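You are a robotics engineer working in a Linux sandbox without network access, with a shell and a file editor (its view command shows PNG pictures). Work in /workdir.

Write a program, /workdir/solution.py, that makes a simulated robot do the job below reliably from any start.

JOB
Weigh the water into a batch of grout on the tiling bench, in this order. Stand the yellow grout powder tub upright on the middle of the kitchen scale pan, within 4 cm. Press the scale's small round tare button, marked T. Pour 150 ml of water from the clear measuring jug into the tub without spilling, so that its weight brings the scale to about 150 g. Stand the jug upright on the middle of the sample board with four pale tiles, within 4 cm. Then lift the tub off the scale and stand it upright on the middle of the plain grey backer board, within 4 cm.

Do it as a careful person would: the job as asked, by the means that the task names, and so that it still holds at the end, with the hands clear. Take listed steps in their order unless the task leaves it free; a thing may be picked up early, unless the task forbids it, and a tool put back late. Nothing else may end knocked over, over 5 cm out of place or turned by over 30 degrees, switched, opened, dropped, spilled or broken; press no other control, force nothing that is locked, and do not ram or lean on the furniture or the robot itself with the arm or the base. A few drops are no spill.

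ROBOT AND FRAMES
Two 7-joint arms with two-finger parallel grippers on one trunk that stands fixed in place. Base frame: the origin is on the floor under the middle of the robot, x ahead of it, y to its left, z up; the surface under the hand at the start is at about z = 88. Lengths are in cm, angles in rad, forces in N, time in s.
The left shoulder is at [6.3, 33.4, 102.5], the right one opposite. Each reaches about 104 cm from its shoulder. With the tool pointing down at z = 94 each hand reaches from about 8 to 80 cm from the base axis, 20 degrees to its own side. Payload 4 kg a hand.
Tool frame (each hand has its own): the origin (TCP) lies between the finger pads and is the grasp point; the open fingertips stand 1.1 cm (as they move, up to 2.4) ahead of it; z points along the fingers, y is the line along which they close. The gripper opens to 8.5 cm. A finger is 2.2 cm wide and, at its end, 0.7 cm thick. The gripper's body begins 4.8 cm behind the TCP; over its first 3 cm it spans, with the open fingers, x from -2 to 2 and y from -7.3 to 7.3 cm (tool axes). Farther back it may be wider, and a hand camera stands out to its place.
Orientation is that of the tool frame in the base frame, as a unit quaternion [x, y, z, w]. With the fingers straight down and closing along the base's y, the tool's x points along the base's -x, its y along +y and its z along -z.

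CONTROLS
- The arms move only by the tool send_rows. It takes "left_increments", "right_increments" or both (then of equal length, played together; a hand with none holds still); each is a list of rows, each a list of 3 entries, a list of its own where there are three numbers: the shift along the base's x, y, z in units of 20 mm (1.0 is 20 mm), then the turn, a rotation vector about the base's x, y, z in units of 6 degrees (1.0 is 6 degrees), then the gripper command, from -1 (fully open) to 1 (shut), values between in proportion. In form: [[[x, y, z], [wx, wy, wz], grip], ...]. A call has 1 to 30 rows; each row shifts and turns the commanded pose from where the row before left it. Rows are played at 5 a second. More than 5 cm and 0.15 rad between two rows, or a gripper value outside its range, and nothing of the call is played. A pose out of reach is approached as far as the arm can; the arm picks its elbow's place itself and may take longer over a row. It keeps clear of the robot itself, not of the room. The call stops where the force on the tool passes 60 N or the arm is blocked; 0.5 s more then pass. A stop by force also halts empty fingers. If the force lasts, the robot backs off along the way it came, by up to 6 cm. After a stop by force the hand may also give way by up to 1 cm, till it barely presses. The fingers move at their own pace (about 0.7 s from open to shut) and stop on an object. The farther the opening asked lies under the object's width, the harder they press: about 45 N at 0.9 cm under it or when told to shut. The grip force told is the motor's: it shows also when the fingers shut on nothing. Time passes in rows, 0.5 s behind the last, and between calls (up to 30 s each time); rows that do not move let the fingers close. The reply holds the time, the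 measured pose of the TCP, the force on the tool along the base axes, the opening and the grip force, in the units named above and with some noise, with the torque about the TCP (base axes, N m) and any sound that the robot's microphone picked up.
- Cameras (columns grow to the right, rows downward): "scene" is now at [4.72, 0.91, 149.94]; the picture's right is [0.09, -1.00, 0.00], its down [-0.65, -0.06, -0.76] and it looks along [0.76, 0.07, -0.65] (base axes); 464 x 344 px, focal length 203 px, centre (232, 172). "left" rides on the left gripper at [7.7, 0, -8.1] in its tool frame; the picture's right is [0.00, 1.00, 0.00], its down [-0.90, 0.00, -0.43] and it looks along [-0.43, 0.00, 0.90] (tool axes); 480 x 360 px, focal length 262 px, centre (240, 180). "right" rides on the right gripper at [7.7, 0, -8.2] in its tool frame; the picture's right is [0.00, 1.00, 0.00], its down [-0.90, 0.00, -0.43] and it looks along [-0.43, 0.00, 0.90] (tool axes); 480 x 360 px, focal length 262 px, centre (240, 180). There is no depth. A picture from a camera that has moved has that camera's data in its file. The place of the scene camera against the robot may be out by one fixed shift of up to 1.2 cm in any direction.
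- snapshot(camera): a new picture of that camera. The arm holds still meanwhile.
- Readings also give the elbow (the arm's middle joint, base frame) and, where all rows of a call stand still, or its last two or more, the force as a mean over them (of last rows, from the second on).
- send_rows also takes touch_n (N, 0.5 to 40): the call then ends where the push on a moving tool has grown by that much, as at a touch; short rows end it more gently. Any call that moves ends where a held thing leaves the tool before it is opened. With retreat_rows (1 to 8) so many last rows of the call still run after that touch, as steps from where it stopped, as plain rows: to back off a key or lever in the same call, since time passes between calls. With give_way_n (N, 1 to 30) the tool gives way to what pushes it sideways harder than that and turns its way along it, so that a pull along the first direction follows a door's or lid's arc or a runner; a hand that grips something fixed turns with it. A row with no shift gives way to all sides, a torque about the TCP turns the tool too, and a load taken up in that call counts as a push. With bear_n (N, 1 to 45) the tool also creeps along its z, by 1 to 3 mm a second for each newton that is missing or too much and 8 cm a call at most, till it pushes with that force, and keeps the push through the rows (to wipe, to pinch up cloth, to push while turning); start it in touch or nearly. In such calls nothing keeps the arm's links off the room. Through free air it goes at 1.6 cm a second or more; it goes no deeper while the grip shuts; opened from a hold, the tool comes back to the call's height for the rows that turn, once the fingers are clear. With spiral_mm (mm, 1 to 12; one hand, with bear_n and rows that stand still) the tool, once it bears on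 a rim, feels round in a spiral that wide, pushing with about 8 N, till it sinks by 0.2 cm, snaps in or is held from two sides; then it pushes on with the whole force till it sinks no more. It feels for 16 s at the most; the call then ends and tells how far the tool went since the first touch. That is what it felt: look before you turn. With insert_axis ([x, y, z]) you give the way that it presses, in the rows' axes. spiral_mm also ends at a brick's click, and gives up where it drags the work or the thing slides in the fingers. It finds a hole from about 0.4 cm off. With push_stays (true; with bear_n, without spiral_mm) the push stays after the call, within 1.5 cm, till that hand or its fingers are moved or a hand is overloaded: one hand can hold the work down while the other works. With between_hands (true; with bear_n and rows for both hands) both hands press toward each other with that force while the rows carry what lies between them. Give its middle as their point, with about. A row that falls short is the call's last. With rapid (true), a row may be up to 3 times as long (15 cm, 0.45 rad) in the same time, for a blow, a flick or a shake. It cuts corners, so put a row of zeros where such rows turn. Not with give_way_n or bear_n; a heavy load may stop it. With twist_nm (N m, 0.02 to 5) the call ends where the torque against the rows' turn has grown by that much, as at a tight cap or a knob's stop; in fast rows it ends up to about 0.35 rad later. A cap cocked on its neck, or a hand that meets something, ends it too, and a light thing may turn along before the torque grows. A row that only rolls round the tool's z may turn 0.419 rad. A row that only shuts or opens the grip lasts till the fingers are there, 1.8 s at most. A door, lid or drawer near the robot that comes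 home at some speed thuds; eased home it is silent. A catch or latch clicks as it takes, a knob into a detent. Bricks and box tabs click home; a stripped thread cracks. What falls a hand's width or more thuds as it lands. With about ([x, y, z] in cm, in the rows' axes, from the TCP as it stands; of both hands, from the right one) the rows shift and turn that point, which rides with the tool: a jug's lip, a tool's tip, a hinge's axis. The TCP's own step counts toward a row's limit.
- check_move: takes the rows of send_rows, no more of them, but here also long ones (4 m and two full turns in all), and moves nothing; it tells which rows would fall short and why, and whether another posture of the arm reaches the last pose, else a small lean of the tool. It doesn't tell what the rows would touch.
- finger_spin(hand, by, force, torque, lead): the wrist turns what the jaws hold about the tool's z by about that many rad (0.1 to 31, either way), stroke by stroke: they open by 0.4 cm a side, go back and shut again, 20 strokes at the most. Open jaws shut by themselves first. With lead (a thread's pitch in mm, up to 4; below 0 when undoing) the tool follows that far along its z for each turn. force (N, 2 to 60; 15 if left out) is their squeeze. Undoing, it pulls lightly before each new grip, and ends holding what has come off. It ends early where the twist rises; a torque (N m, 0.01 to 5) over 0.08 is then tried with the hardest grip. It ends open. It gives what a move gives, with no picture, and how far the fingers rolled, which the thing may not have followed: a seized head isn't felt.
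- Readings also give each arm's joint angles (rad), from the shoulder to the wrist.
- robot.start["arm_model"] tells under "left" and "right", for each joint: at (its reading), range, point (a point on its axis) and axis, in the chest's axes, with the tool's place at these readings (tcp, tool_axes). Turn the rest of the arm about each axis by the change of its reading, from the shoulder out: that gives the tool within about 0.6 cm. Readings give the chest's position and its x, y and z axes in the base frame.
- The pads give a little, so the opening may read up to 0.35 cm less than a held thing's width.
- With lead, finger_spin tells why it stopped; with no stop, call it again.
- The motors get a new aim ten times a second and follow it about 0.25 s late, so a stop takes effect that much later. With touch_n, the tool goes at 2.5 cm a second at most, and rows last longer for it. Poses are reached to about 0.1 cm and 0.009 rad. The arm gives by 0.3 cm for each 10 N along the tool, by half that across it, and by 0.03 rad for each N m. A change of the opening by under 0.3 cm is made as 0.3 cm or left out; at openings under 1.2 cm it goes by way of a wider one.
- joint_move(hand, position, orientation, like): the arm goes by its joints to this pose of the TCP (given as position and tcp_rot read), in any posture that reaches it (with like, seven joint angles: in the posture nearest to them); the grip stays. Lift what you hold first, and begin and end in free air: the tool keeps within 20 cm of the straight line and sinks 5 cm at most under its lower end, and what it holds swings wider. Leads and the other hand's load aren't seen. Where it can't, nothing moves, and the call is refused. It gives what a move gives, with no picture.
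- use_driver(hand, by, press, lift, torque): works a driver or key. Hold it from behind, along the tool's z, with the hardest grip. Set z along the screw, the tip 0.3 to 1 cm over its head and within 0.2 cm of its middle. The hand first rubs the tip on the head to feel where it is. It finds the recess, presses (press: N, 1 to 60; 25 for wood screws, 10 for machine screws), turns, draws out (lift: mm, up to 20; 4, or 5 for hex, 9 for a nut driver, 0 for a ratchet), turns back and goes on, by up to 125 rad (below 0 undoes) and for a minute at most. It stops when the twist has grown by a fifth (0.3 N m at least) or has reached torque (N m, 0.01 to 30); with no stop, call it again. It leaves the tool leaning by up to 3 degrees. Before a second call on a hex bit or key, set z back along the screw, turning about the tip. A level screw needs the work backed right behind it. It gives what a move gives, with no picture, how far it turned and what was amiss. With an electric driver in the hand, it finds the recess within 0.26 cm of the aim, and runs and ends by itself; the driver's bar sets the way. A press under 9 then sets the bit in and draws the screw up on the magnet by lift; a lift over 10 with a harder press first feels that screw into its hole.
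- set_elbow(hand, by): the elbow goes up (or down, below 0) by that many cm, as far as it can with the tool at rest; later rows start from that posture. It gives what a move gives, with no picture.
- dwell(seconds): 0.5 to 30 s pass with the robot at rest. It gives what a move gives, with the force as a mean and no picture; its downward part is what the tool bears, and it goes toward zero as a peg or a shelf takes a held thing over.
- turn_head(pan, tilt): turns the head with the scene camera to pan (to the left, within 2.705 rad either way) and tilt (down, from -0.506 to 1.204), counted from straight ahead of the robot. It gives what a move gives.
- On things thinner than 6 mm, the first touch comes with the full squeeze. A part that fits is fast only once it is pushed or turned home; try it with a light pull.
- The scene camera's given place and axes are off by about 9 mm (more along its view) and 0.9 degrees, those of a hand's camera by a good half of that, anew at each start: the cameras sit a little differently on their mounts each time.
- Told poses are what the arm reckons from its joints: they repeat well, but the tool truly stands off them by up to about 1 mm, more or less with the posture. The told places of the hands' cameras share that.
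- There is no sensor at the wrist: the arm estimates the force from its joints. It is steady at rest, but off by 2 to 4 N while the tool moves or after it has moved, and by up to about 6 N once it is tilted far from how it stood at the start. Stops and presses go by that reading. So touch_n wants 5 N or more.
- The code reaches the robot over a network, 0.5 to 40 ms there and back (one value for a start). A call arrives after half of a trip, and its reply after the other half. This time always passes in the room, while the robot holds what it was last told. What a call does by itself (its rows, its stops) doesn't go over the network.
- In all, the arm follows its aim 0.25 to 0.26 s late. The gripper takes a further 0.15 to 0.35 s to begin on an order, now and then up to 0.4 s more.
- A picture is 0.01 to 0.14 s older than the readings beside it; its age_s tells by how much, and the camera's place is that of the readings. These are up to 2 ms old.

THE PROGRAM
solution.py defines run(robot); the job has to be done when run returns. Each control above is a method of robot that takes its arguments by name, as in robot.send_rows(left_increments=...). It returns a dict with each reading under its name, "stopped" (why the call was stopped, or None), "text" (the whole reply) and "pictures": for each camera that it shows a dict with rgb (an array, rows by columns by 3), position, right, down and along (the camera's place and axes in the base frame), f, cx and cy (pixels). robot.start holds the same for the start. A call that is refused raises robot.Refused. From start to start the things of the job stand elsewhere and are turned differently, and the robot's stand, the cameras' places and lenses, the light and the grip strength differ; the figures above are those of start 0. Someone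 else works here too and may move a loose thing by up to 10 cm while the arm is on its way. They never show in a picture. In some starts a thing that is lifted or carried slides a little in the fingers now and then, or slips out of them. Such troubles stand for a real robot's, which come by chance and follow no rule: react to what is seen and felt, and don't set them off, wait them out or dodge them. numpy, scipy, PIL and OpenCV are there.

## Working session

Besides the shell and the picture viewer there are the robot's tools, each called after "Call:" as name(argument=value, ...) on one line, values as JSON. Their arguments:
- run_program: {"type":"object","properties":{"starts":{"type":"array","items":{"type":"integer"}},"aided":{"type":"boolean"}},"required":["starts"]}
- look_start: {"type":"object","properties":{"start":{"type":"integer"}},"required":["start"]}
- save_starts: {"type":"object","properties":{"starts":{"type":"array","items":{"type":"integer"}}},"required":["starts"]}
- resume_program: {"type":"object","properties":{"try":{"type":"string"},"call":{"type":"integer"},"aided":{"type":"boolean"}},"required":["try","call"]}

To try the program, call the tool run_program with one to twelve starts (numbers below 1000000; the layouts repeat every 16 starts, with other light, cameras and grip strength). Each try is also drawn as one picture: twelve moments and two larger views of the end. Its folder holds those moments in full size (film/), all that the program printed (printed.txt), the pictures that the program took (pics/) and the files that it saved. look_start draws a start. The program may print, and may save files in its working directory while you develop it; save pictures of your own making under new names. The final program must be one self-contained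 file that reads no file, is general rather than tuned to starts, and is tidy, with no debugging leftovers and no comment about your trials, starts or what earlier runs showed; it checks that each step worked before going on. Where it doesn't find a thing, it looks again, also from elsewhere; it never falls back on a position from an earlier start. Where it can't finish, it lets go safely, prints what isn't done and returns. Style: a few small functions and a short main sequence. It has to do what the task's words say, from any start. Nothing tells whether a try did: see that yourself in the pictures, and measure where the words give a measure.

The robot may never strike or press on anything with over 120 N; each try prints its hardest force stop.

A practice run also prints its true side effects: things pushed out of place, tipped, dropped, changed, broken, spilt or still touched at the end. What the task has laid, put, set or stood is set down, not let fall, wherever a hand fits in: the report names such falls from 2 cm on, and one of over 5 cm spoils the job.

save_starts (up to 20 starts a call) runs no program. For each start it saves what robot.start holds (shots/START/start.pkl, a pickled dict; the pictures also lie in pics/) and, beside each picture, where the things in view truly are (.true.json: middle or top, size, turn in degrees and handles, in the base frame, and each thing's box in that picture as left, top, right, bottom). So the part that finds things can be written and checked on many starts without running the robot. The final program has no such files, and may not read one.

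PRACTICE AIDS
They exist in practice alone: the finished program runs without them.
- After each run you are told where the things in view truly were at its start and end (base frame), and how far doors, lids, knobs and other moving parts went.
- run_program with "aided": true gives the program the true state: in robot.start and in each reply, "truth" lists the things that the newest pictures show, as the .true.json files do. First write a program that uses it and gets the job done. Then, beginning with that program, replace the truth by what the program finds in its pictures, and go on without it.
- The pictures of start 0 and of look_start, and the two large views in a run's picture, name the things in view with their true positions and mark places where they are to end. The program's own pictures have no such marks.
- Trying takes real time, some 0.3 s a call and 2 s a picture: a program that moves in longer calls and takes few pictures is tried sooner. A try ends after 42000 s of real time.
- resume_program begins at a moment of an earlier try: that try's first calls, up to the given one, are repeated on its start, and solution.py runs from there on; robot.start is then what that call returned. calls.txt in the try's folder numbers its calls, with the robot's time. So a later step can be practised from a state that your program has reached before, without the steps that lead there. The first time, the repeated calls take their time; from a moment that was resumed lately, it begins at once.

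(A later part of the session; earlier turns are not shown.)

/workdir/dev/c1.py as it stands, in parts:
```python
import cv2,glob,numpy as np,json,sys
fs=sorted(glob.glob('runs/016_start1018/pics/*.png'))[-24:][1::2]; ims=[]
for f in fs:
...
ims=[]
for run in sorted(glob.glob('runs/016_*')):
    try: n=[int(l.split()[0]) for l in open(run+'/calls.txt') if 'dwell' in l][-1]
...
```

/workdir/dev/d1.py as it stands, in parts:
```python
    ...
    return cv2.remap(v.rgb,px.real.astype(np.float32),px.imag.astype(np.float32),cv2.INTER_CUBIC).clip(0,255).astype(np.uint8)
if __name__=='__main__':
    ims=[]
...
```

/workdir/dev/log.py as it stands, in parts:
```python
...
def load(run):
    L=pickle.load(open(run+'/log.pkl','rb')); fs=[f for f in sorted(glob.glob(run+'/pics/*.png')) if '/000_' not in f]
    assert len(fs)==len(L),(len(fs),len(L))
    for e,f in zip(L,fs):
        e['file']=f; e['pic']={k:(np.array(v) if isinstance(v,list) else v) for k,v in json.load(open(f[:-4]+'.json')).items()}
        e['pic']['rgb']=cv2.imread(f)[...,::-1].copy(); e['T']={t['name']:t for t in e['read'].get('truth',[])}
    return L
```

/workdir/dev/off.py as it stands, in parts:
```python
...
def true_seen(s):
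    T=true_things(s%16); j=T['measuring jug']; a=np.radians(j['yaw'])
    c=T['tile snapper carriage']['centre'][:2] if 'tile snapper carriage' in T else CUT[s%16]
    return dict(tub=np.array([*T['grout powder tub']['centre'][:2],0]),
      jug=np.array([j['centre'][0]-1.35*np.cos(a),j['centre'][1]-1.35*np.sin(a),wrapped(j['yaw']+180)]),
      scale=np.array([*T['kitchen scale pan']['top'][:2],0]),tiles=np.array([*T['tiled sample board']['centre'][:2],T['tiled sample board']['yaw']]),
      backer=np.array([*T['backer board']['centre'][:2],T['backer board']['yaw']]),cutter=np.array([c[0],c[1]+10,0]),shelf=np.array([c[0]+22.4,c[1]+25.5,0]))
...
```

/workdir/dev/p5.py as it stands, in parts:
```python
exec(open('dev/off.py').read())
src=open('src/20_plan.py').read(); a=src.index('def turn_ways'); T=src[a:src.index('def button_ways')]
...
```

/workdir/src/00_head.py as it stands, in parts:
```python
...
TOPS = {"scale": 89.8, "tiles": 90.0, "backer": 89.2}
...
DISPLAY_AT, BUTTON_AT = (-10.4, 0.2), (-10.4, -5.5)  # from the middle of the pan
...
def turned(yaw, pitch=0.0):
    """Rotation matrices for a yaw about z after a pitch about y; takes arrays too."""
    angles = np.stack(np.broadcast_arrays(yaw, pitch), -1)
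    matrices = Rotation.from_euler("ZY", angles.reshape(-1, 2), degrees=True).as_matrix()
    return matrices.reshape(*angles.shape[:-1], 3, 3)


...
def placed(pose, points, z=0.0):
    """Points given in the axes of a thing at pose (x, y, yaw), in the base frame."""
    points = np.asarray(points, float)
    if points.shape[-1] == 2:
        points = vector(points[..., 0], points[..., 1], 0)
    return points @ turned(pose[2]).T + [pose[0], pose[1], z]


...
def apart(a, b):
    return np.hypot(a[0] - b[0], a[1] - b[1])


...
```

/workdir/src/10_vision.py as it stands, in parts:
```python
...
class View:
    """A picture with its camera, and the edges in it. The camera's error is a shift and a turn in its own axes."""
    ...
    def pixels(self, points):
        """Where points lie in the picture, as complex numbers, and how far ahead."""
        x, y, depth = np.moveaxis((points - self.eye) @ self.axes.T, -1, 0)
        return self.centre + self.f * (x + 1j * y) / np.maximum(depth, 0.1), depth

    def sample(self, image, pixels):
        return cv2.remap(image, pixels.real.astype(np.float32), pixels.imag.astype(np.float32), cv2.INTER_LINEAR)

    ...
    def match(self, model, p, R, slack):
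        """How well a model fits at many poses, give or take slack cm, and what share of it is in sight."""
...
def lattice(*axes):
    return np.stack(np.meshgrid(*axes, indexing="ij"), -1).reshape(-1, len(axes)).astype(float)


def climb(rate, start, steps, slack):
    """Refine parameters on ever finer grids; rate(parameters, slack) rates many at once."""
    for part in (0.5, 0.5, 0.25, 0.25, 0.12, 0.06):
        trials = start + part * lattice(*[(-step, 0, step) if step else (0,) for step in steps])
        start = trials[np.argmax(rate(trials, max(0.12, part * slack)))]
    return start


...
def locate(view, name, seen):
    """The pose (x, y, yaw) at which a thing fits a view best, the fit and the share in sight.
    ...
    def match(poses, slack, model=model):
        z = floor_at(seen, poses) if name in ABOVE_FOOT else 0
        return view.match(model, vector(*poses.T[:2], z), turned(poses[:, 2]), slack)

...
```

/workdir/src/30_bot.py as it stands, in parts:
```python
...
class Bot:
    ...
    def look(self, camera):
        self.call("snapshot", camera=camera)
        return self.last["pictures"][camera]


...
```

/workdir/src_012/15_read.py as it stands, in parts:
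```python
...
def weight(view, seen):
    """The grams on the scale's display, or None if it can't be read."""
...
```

View /workdir/dev/m.png

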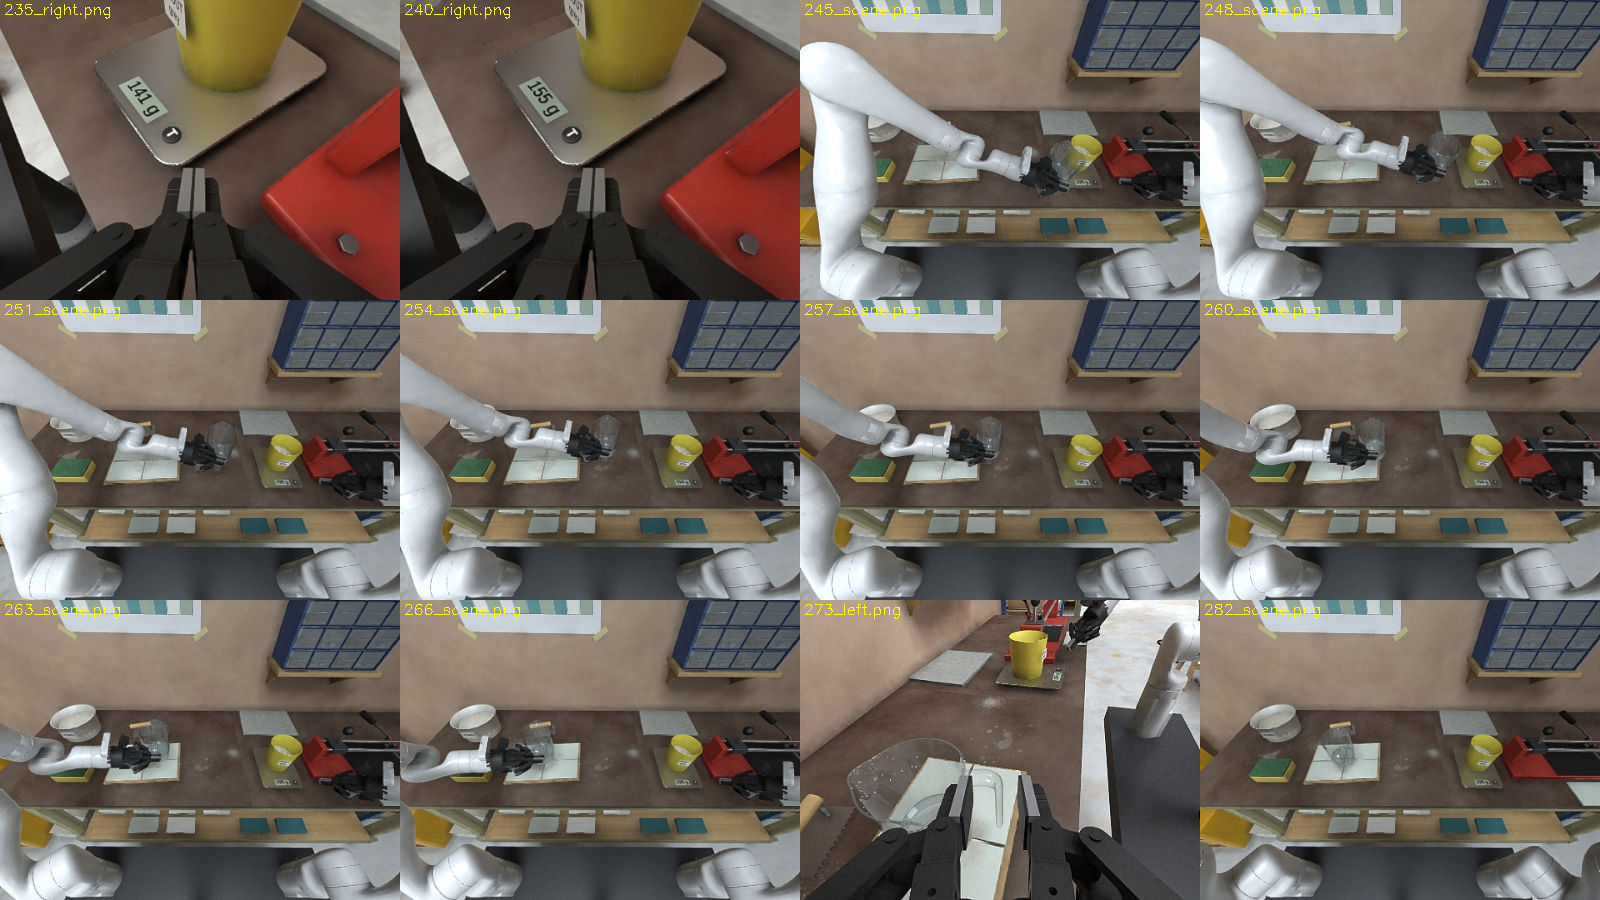

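View /workdir/dev/m2.png

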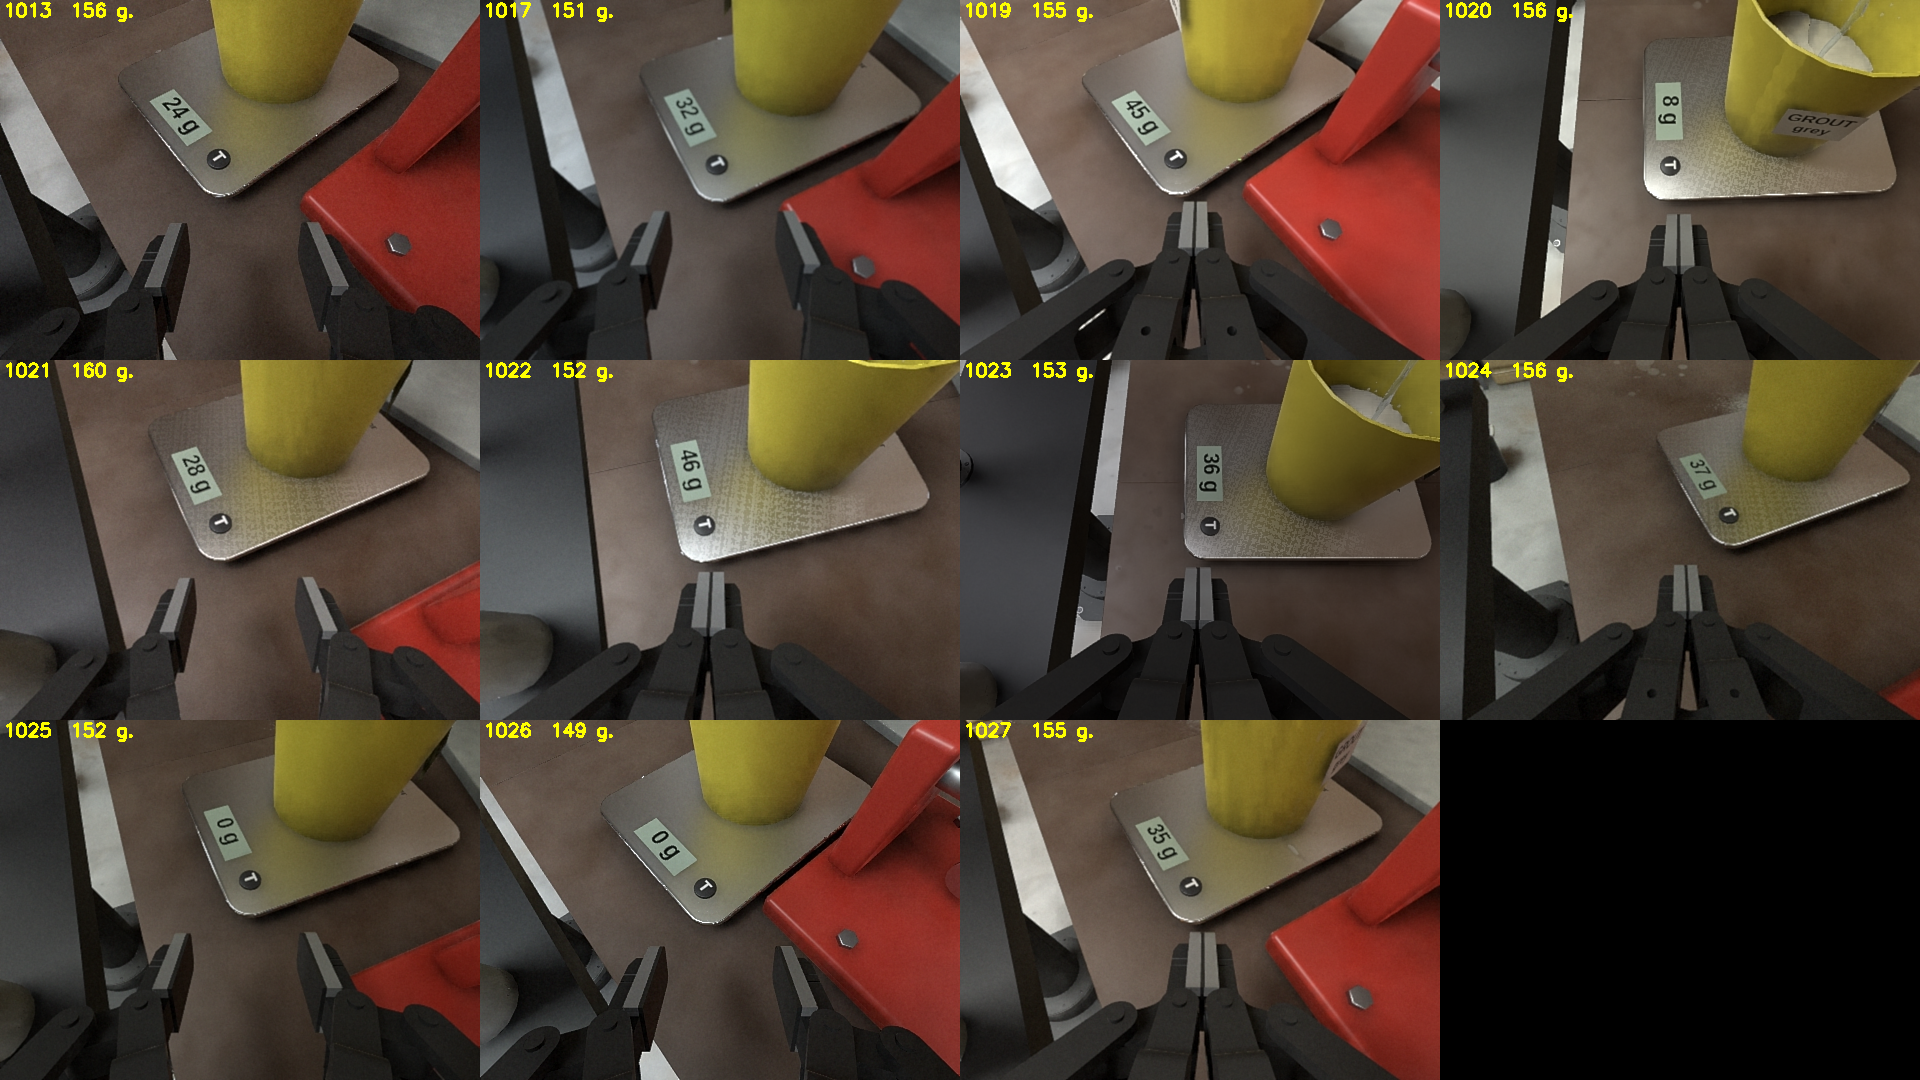

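```bash
cd /workdir && cat > dev/c2.py <<'E'
exec(open('dev/off.py').read())
import itertools
def pic(f):
    p={k:(np.array(v) if isinstance(v,list) else v) for k,v in json.load(open(f[:-4]+'.json')).items()}; p['rgb']=cv2.imread(f)[...,::-1].copy(); return p
ims=[]
for run in sorted(glob.glob(sys.argv[1]+'*')):
    fs=[f for f in sorted(glob.glob(run+'/pics/*.png')) if '/000_' not in f]; cams=[f.split('_')[-1][0] for f in fs]
    groups=[list(g) for _,g in itertools.groupby(range(len(fs)),key=lambda i:cams[i])]; g=max(groups,key=len)
    seen=true_seen(int(run.split('start')[1])); seen['tub']=seen['scale'].copy()
    W=[weight(View(pic(fs[i]),np.zeros(6)),seen) for i in g]
    v=View(pic(fs[g[-1]]),np.zeros(6)); sc=locate(v,'scale',seen)[0]; tub=locate(v,'tub',{**seen,'scale':sc})[0]
    print(run[-4:],'tub off pan middle %.1f'%apart(sc,tub),'| first',W[1],'last',W[-7:])
    print('    ',''.join(c if not g[0]<i<=g[-1] else '' for i,c in enumerate(c if i!=g[0] else '#' for i,c in enumerate(cams))))
    im=cv2.imread(fs[g[-1]])[:260,60:]; cv2.putText(im,run[-4:],(3,18),0,0.6,(0,255,255),2); ims.append(im)
while len(ims)%4: ims.append(ims[0]*0)
cv2.imwrite('dev/m2.png',np.vstack([np.hstack(ims[i:i+4]) for i in range(0,len(ims),4)]))
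E
python dev/c2.py runs/016_
```

```text
1013 tub off pan middle 0.2 | first 0 last [118, 124, 134, 139, 143, 151, 156]
     llrrslsrsrslslsssrsrrsrsrsrsrsrsrrssrrrslssrsrslsrslsllslslsls#lslslslslslsllsssrsrrsrsrsrsrrss
1017 tub off pan middle 0.5 | first 0 last [113, 129, 132, 138, 143, 148, 151]
     llrrslsrslslssslsllslslslslslsllssrrrslssrsrslsrslsllslslsls#lslslslslslsllsssrsrrsrsrsrsrsrsrrss
1018 tub off pan middle 0.6 | first 0 last [108, 122, 131, 135, 141, 149, 155]
     llrrslsrslslssslsllslslslslsllssrrrslsrslslllslsrslsllslslsls#lslslslslslslslsllss
1019 tub off pan middle 0.3 | first 0 last [113, 119, 127, 132, 142, 151, 155]
     llrrslsrslssslsllslslslslslslsllssrrrslsrslsllslslslslsls#lslslslslslsllsssrsrrrssrsrrrssrsrrsrsrsrsrsrsrrss
1020 tub off pan middle 0.5 | first 0 last [117, 120, 126, 133, 143, 150, 156]
     llrrsrslslslssslsllslslslslslsllssrrrsrsslslsrsrslsllslslsls#lslslslslsllsssrsrrsrsrsrsrsrrss
1021 tub off pan middle 0.6 | first 0 last [121, 125, 129, 136, 142, 151, 160]
     llrrsrslslslssslsllslslslslslsllssrrrslssrsrsrsrslsllslslslsls#lslslslslslsllsssrsrrsrsrsrsrrss
1022 tub off pan middle 0.1 | first 0 last [111, 123, 127, 131, 136, 146, 152]
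     llrrsrslsrslssslsllslslslslsllssrrrsrsrslsllslslslsls#lslslslslsllsssrsrrsrsrsrsrsrrss
1023 tub off pan middle 0.2 | first 0 last [115, 120, 124, 133, 141, 147, 153]
     llrrsrslslssslsllslslslsllssrrrsrsslslsrsrslsllslslslsls#lslslslslsllsssrsrrsrsrsrsrsrrss
1024 tub off pan middle 0.8 | first 0 last [125, 129, 131, 136, 141, 145, 156]
     llrrsrslsrslslssslsllslslslsllssrrrslsrslsllslslsls#lslslslslslslsllsssrsrrsrsrsrsrsrrss
1025 tub off pan middle 0.5 | first 0 last [105, 112, 129, 136, 142, 148, 152]
     llrrslslsrsrslssslsllslslslslslslsllssrrrslssrsrslsrslsllslslslsls#lslslslslslsllsssrsrrsrsrsrsrsrrss
1026 tub off pan middle 0.2 | first 0 last [112, 119, 121, 129, 141, 145, 149]
     llrrsrslsrslsrssslsllslslslslsllssrrrsrssrsrslsrslsllslslsls#lslslslslslslslsllsssrsrrsrsrsrsrsrrss
1027 tub off pan middle 0.1 | first 0 last [114, 127, 137, 138, 142, 147, 155]
     llrrslsrslslssslsllslslslslslslsllssrrrslsrslsllslslsls#lslslslslslsllsssrsrrsrsrsrsrrss
```

View /workdir/dev/m2.png

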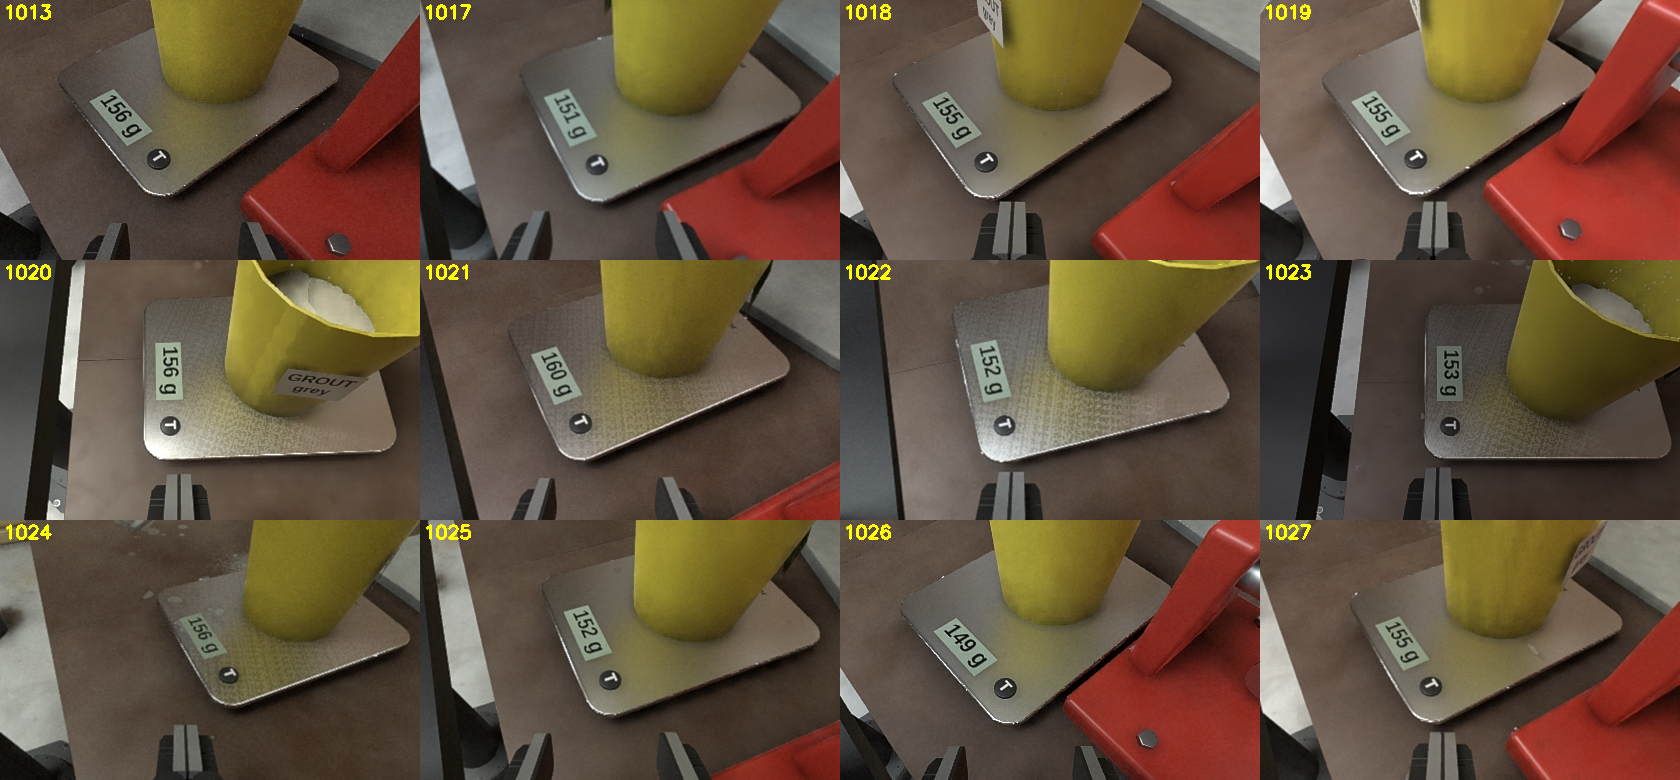

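```bash
cd /workdir && cat > dev/c3.py <<'E'
exec(open('dev/c2.py').read().split('ims=[]')[0])
crops=[]
for run in sorted(glob.glob('runs/016_*')):
    fs=[f for f in sorted(glob.glob(run+'/pics/*.png')) if '/000_' not in f]; cams=[f.split('_')[-1][0] for f in fs]
    g=max([list(g) for _,g in itertools.groupby(range(len(fs)),key=lambda i:cams[i])],key=len)
    seen=true_seen(int(run.split('start')[1])); row=[]
    later=[i for i in range(g[-1]+1,len(fs)) if cams[i]=='s']; k=''.join(cams).index('llsss',g[-1])+2 if 'llsss' in ''.join(cams[g[-1]:]) else later[-2]
    pick=[g[-1]]+[i for i in range(k,min(k+6,len(fs))) if cams[i]=='r'][:2]+[i for i in later if i<=k+1][-3:]
    for i in pick:
        p=pic(fs[i]); v=View(p,np.zeros(6)); sc=climb(lambda P,s:v.match(scale_model,P*[1,1,0],turned(P[:,2]),s)[0],seen['scale'],(2,2,3),2)
        pts=placed(sc,np.array(DISPLAY_AT)-(lattice(range(60),range(140))-[30,70])/18,TOPS['scale']); px=v.pixels(pts)[0].reshape(60,140)
        row.append(cv2.remap(p['rgb'][...,::-1].copy(),px.real.astype('f'),px.imag.astype('f'),cv2.INTER_CUBIC))
    lab=np.zeros((60,70,3),np.uint8); cv2.putText(lab,run[-4:],(3,35),0,0.7,(0,255,255),2)
    crops.append(np.hstack([lab]+row+[row[0]*0]*(6-len(row))))
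cv2.imwrite('dev/m2.png',np.vstack(crops))
ims=[]
fs=[f for f in sorted(glob.glob('runs/016_start1019/pics/*_right.png'))]; ims+=fs[-17:-7]
fs=[f for f in sorted(glob.glob('runs/016_start1018/pics/*.png')) if '/000_' not in f]; c=''.join(f.split('_')[-1][0] for f in fs); k=c.index('rslslll'); ims+=[fs[i] for i in(k+4,k+5,k+6,k+8,k+14)]
out=[]
for f in ims:
    im=cv2.resize(cv2.imread(f),(360,270)); cv2.putText(im,f[14:18]+' '+f.split('/')[-1],(3,14),0,0.5,(0,255,255)); out.append(im)
cv2.imwrite('dev/m.png',np.vstack([np.hstack(out[i:i+5]) for i in(0,5,10)]))
E
python dev/c3.py; awk '$2+0>=300' runs/016_start1019/calls.txt | awk '{printf "%s:%s %s; ",$1,$2,substr($4,1,5)}' | cut -c1-1500
```

```text
223:300.5 send_; 224:300.5 snaps; 225:301.3 snaps; 226:305.9 send_; 227:307.2 send_; 228:308.3 send_; 229:308.4 snaps; 230:309.2 send_; 231:310.0 send_; 232:311.3 send_; 233:312.6 send_; 234:314.3 send_; 235:314.3 snaps; 236:316.1 send_; 237:317.1 send_; 238:326.4 joint; 239:326.4 snaps; 240:340.2 joint; 241:340.2 check; 242:341.4 send_; 243:341.4 snaps; 244:341.9 snaps; 245:347.6 send_; 246:347.7 snaps; 247:348.2 snaps; 248:352.3 send_; 249:353.6 send_; 250:354.7 send_; 251:354.7 snaps; 252:355.6 send_; 253:356.3 send_; 254:358.5 send_; 255:359.6 send_; 256:361.2 send_; 257:361.2 snaps; 258:362.9 send_; 259:363.8 send_; 260:372.6 joint; 261:372.6 snaps; 262:384.1 joint; 263:384.1 check; 264:385.0 send_; 265:385.1 snaps; 266:385.7 snaps; 267:391.4 send_; 268:391.4 snaps; 269:392.1 snaps; 270:396.3 send_; 271:397.6 send_; 272:398.8 send_; 273:398.8 snaps; 274:398.8 snaps; 275:400.9 send_; 276:400.9 snaps; 277:400.9 snaps; 278:403.0 send_; 279:403.0 snaps; 280:403.1 snaps; 281:405.3 send_; 282:405.3 snaps; 283:405.3 snaps; 284:407.4 send_; 285:407.4 snaps; 286:407.4 snaps; 287:409.4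 send_; 288:409.4 snaps; 289:409.4 snaps; 290:409.9 snaps; 291:411.5 send_; 292:413.2 send_; 293:414.5 send_; 294:415.6 send_; 295:417.3 send_; 296:417.3 snaps; 297:419.2 send_; 298:420.5 send_; 299:431.2 joint; 300:431.2 snaps; 301:431.7 snaps; 
```

View /workdir/dev/m2.png

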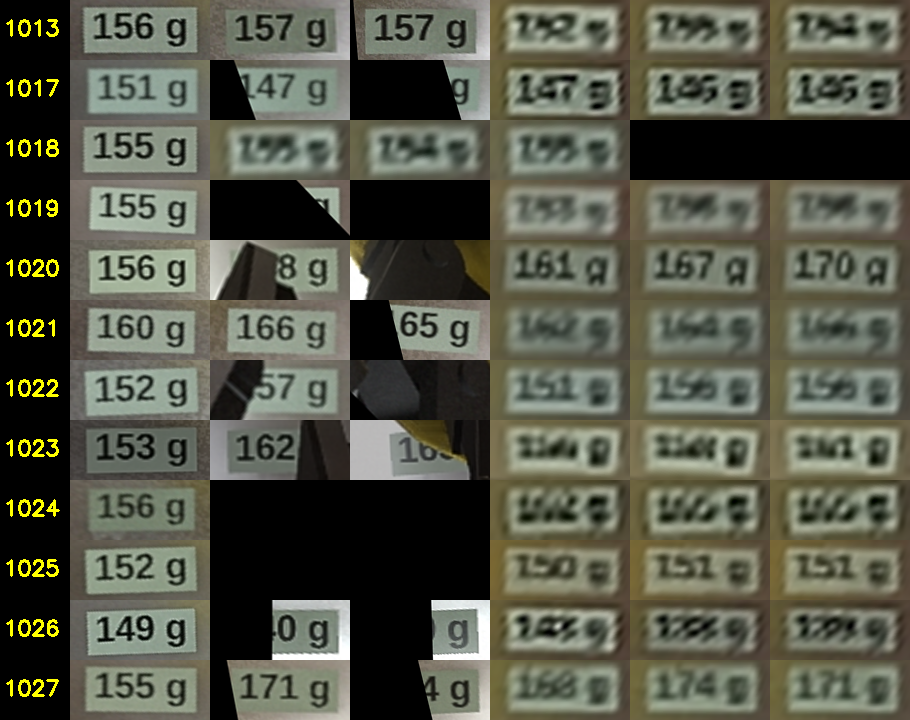

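View /workdir/dev/m.png

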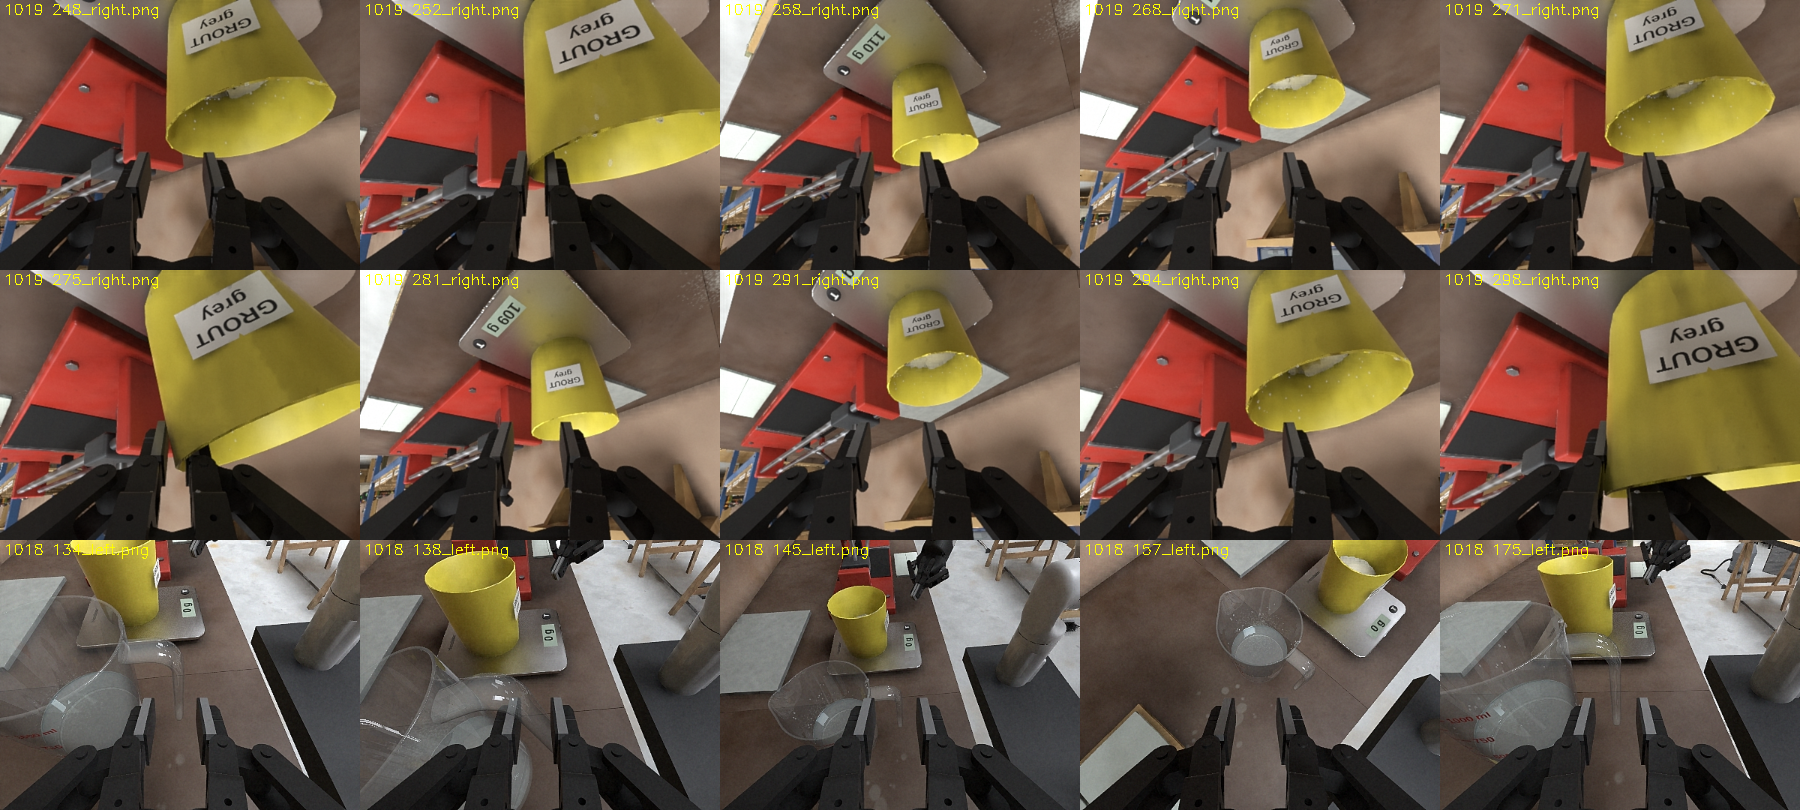

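```bash
cd /workdir && cat > dev/c4.py <<'E'
exec(open('dev/c2.py').read().split('ims=[]')[0])
def crop(f,seen,label=''):
    p=pic(f); v=View(p,np.zeros(6)); rate=lambda P,s:v.match(scale_model,P*[1,1,0],turned(P[:,2]),s)[0]
    sc=climb(rate,seen['scale'],(2,2,3),2)
    pts=placed(sc,np.array(DISPLAY_AT)-(lattice(range(60),range(140))-[30,70])/18,TOPS['scale']); px,d=v.pixels(pts); px=px.reshape(60,140)
    if d.min()<2 or v.sample(v.clear,px).mean()<0.5: return None
    im=np.vstack([np.zeros((16,140,3),np.uint8),cv2.remap(p['rgb'][...,::-1].copy(),px.real.astype('f'),px.imag.astype('f'),cv2.INTER_CUBIC)])
    cv2.putText(im,label,(2,12),0,0.42,(0,255,255)); return im
def timed(run):
    fs=[f for f in sorted(glob.glob(run+'/pics/*.png')) if '/000_' not in f]; ts=[float(l.split()[1]) for l in open(run+'/calls.txt') if 'snapshot' in l]
    assert len(fs)==len(ts); return list(zip(fs,ts))
if __name__=='__main__' and len(sys.argv)>1:
    run=sys.argv[1]; seen=true_seen(int(run.split('start')[1])); out=[]
    for f,t in timed(run):
        if 60<t<150 or t>236:
            im=crop(f,seen,f"{t:.0f}s {f.split('_')[-1][:-4]}")
            if im is not None: out.append(im)
    while len(out)%10: out.append(out[0]*0)
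    cv2.imwrite('dev/m2.png',np.vstack([np.hstack(out[i:i+10]) for i in range(0,len(out),10)]))
E
python dev/c4.py runs/016_start1019
```

```text
(no output)
```

View /workdir/dev/m2.png

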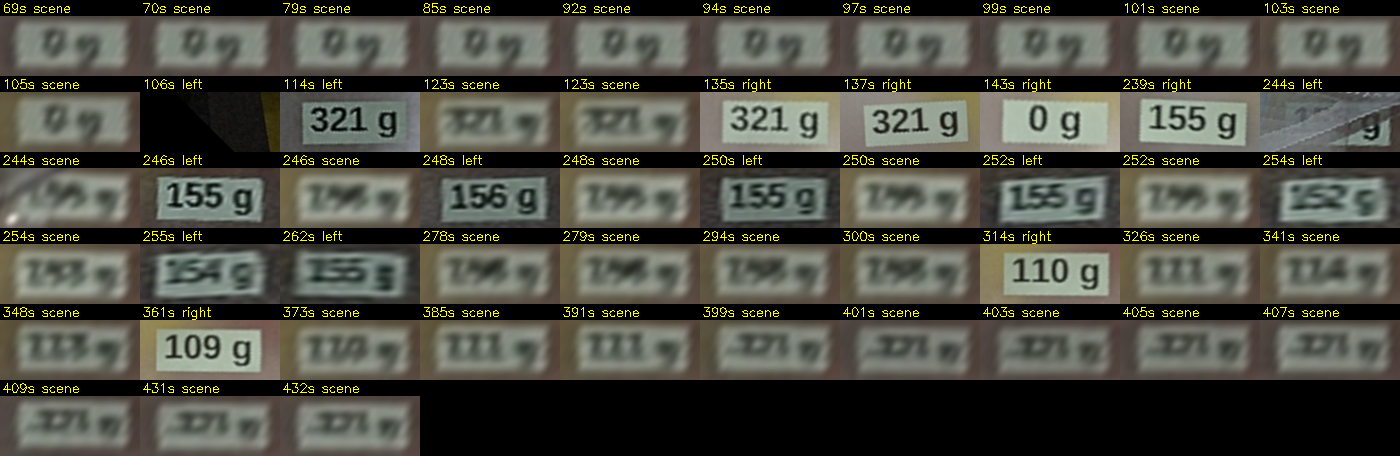

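```bash
cd /workdir && md5sum solution.py final_v1.py && wc -l solution.py src/*.py && ls runs | tail -30
```

```text
22427be747561df3287d9f663037db33  solution.py
22427be747561df3287d9f663037db33  final_v1.py
  1241 solution.py
    84 src/00_head.py
   322 src/10_vision.py
    43 src/15_read.py
   315 src/20_plan.py
   114 src/30_bot.py
   363 src/40_steps.py
  2482 total
012_start47
012_start48
012_start49
012_start50
013_start32
013_start33
013_start35
013_start36
013_start42
013_start45
013_start46
013_start50
013_start53
013_start55
013_start57
013_start59
014_start35
015_start35
016_start1013
016_start1017
016_start1018
016_start1019
016_start1020
016_start1021
016_start1022
016_start1023
016_start1024
016_start1025
016_start1026
016_start1027
```

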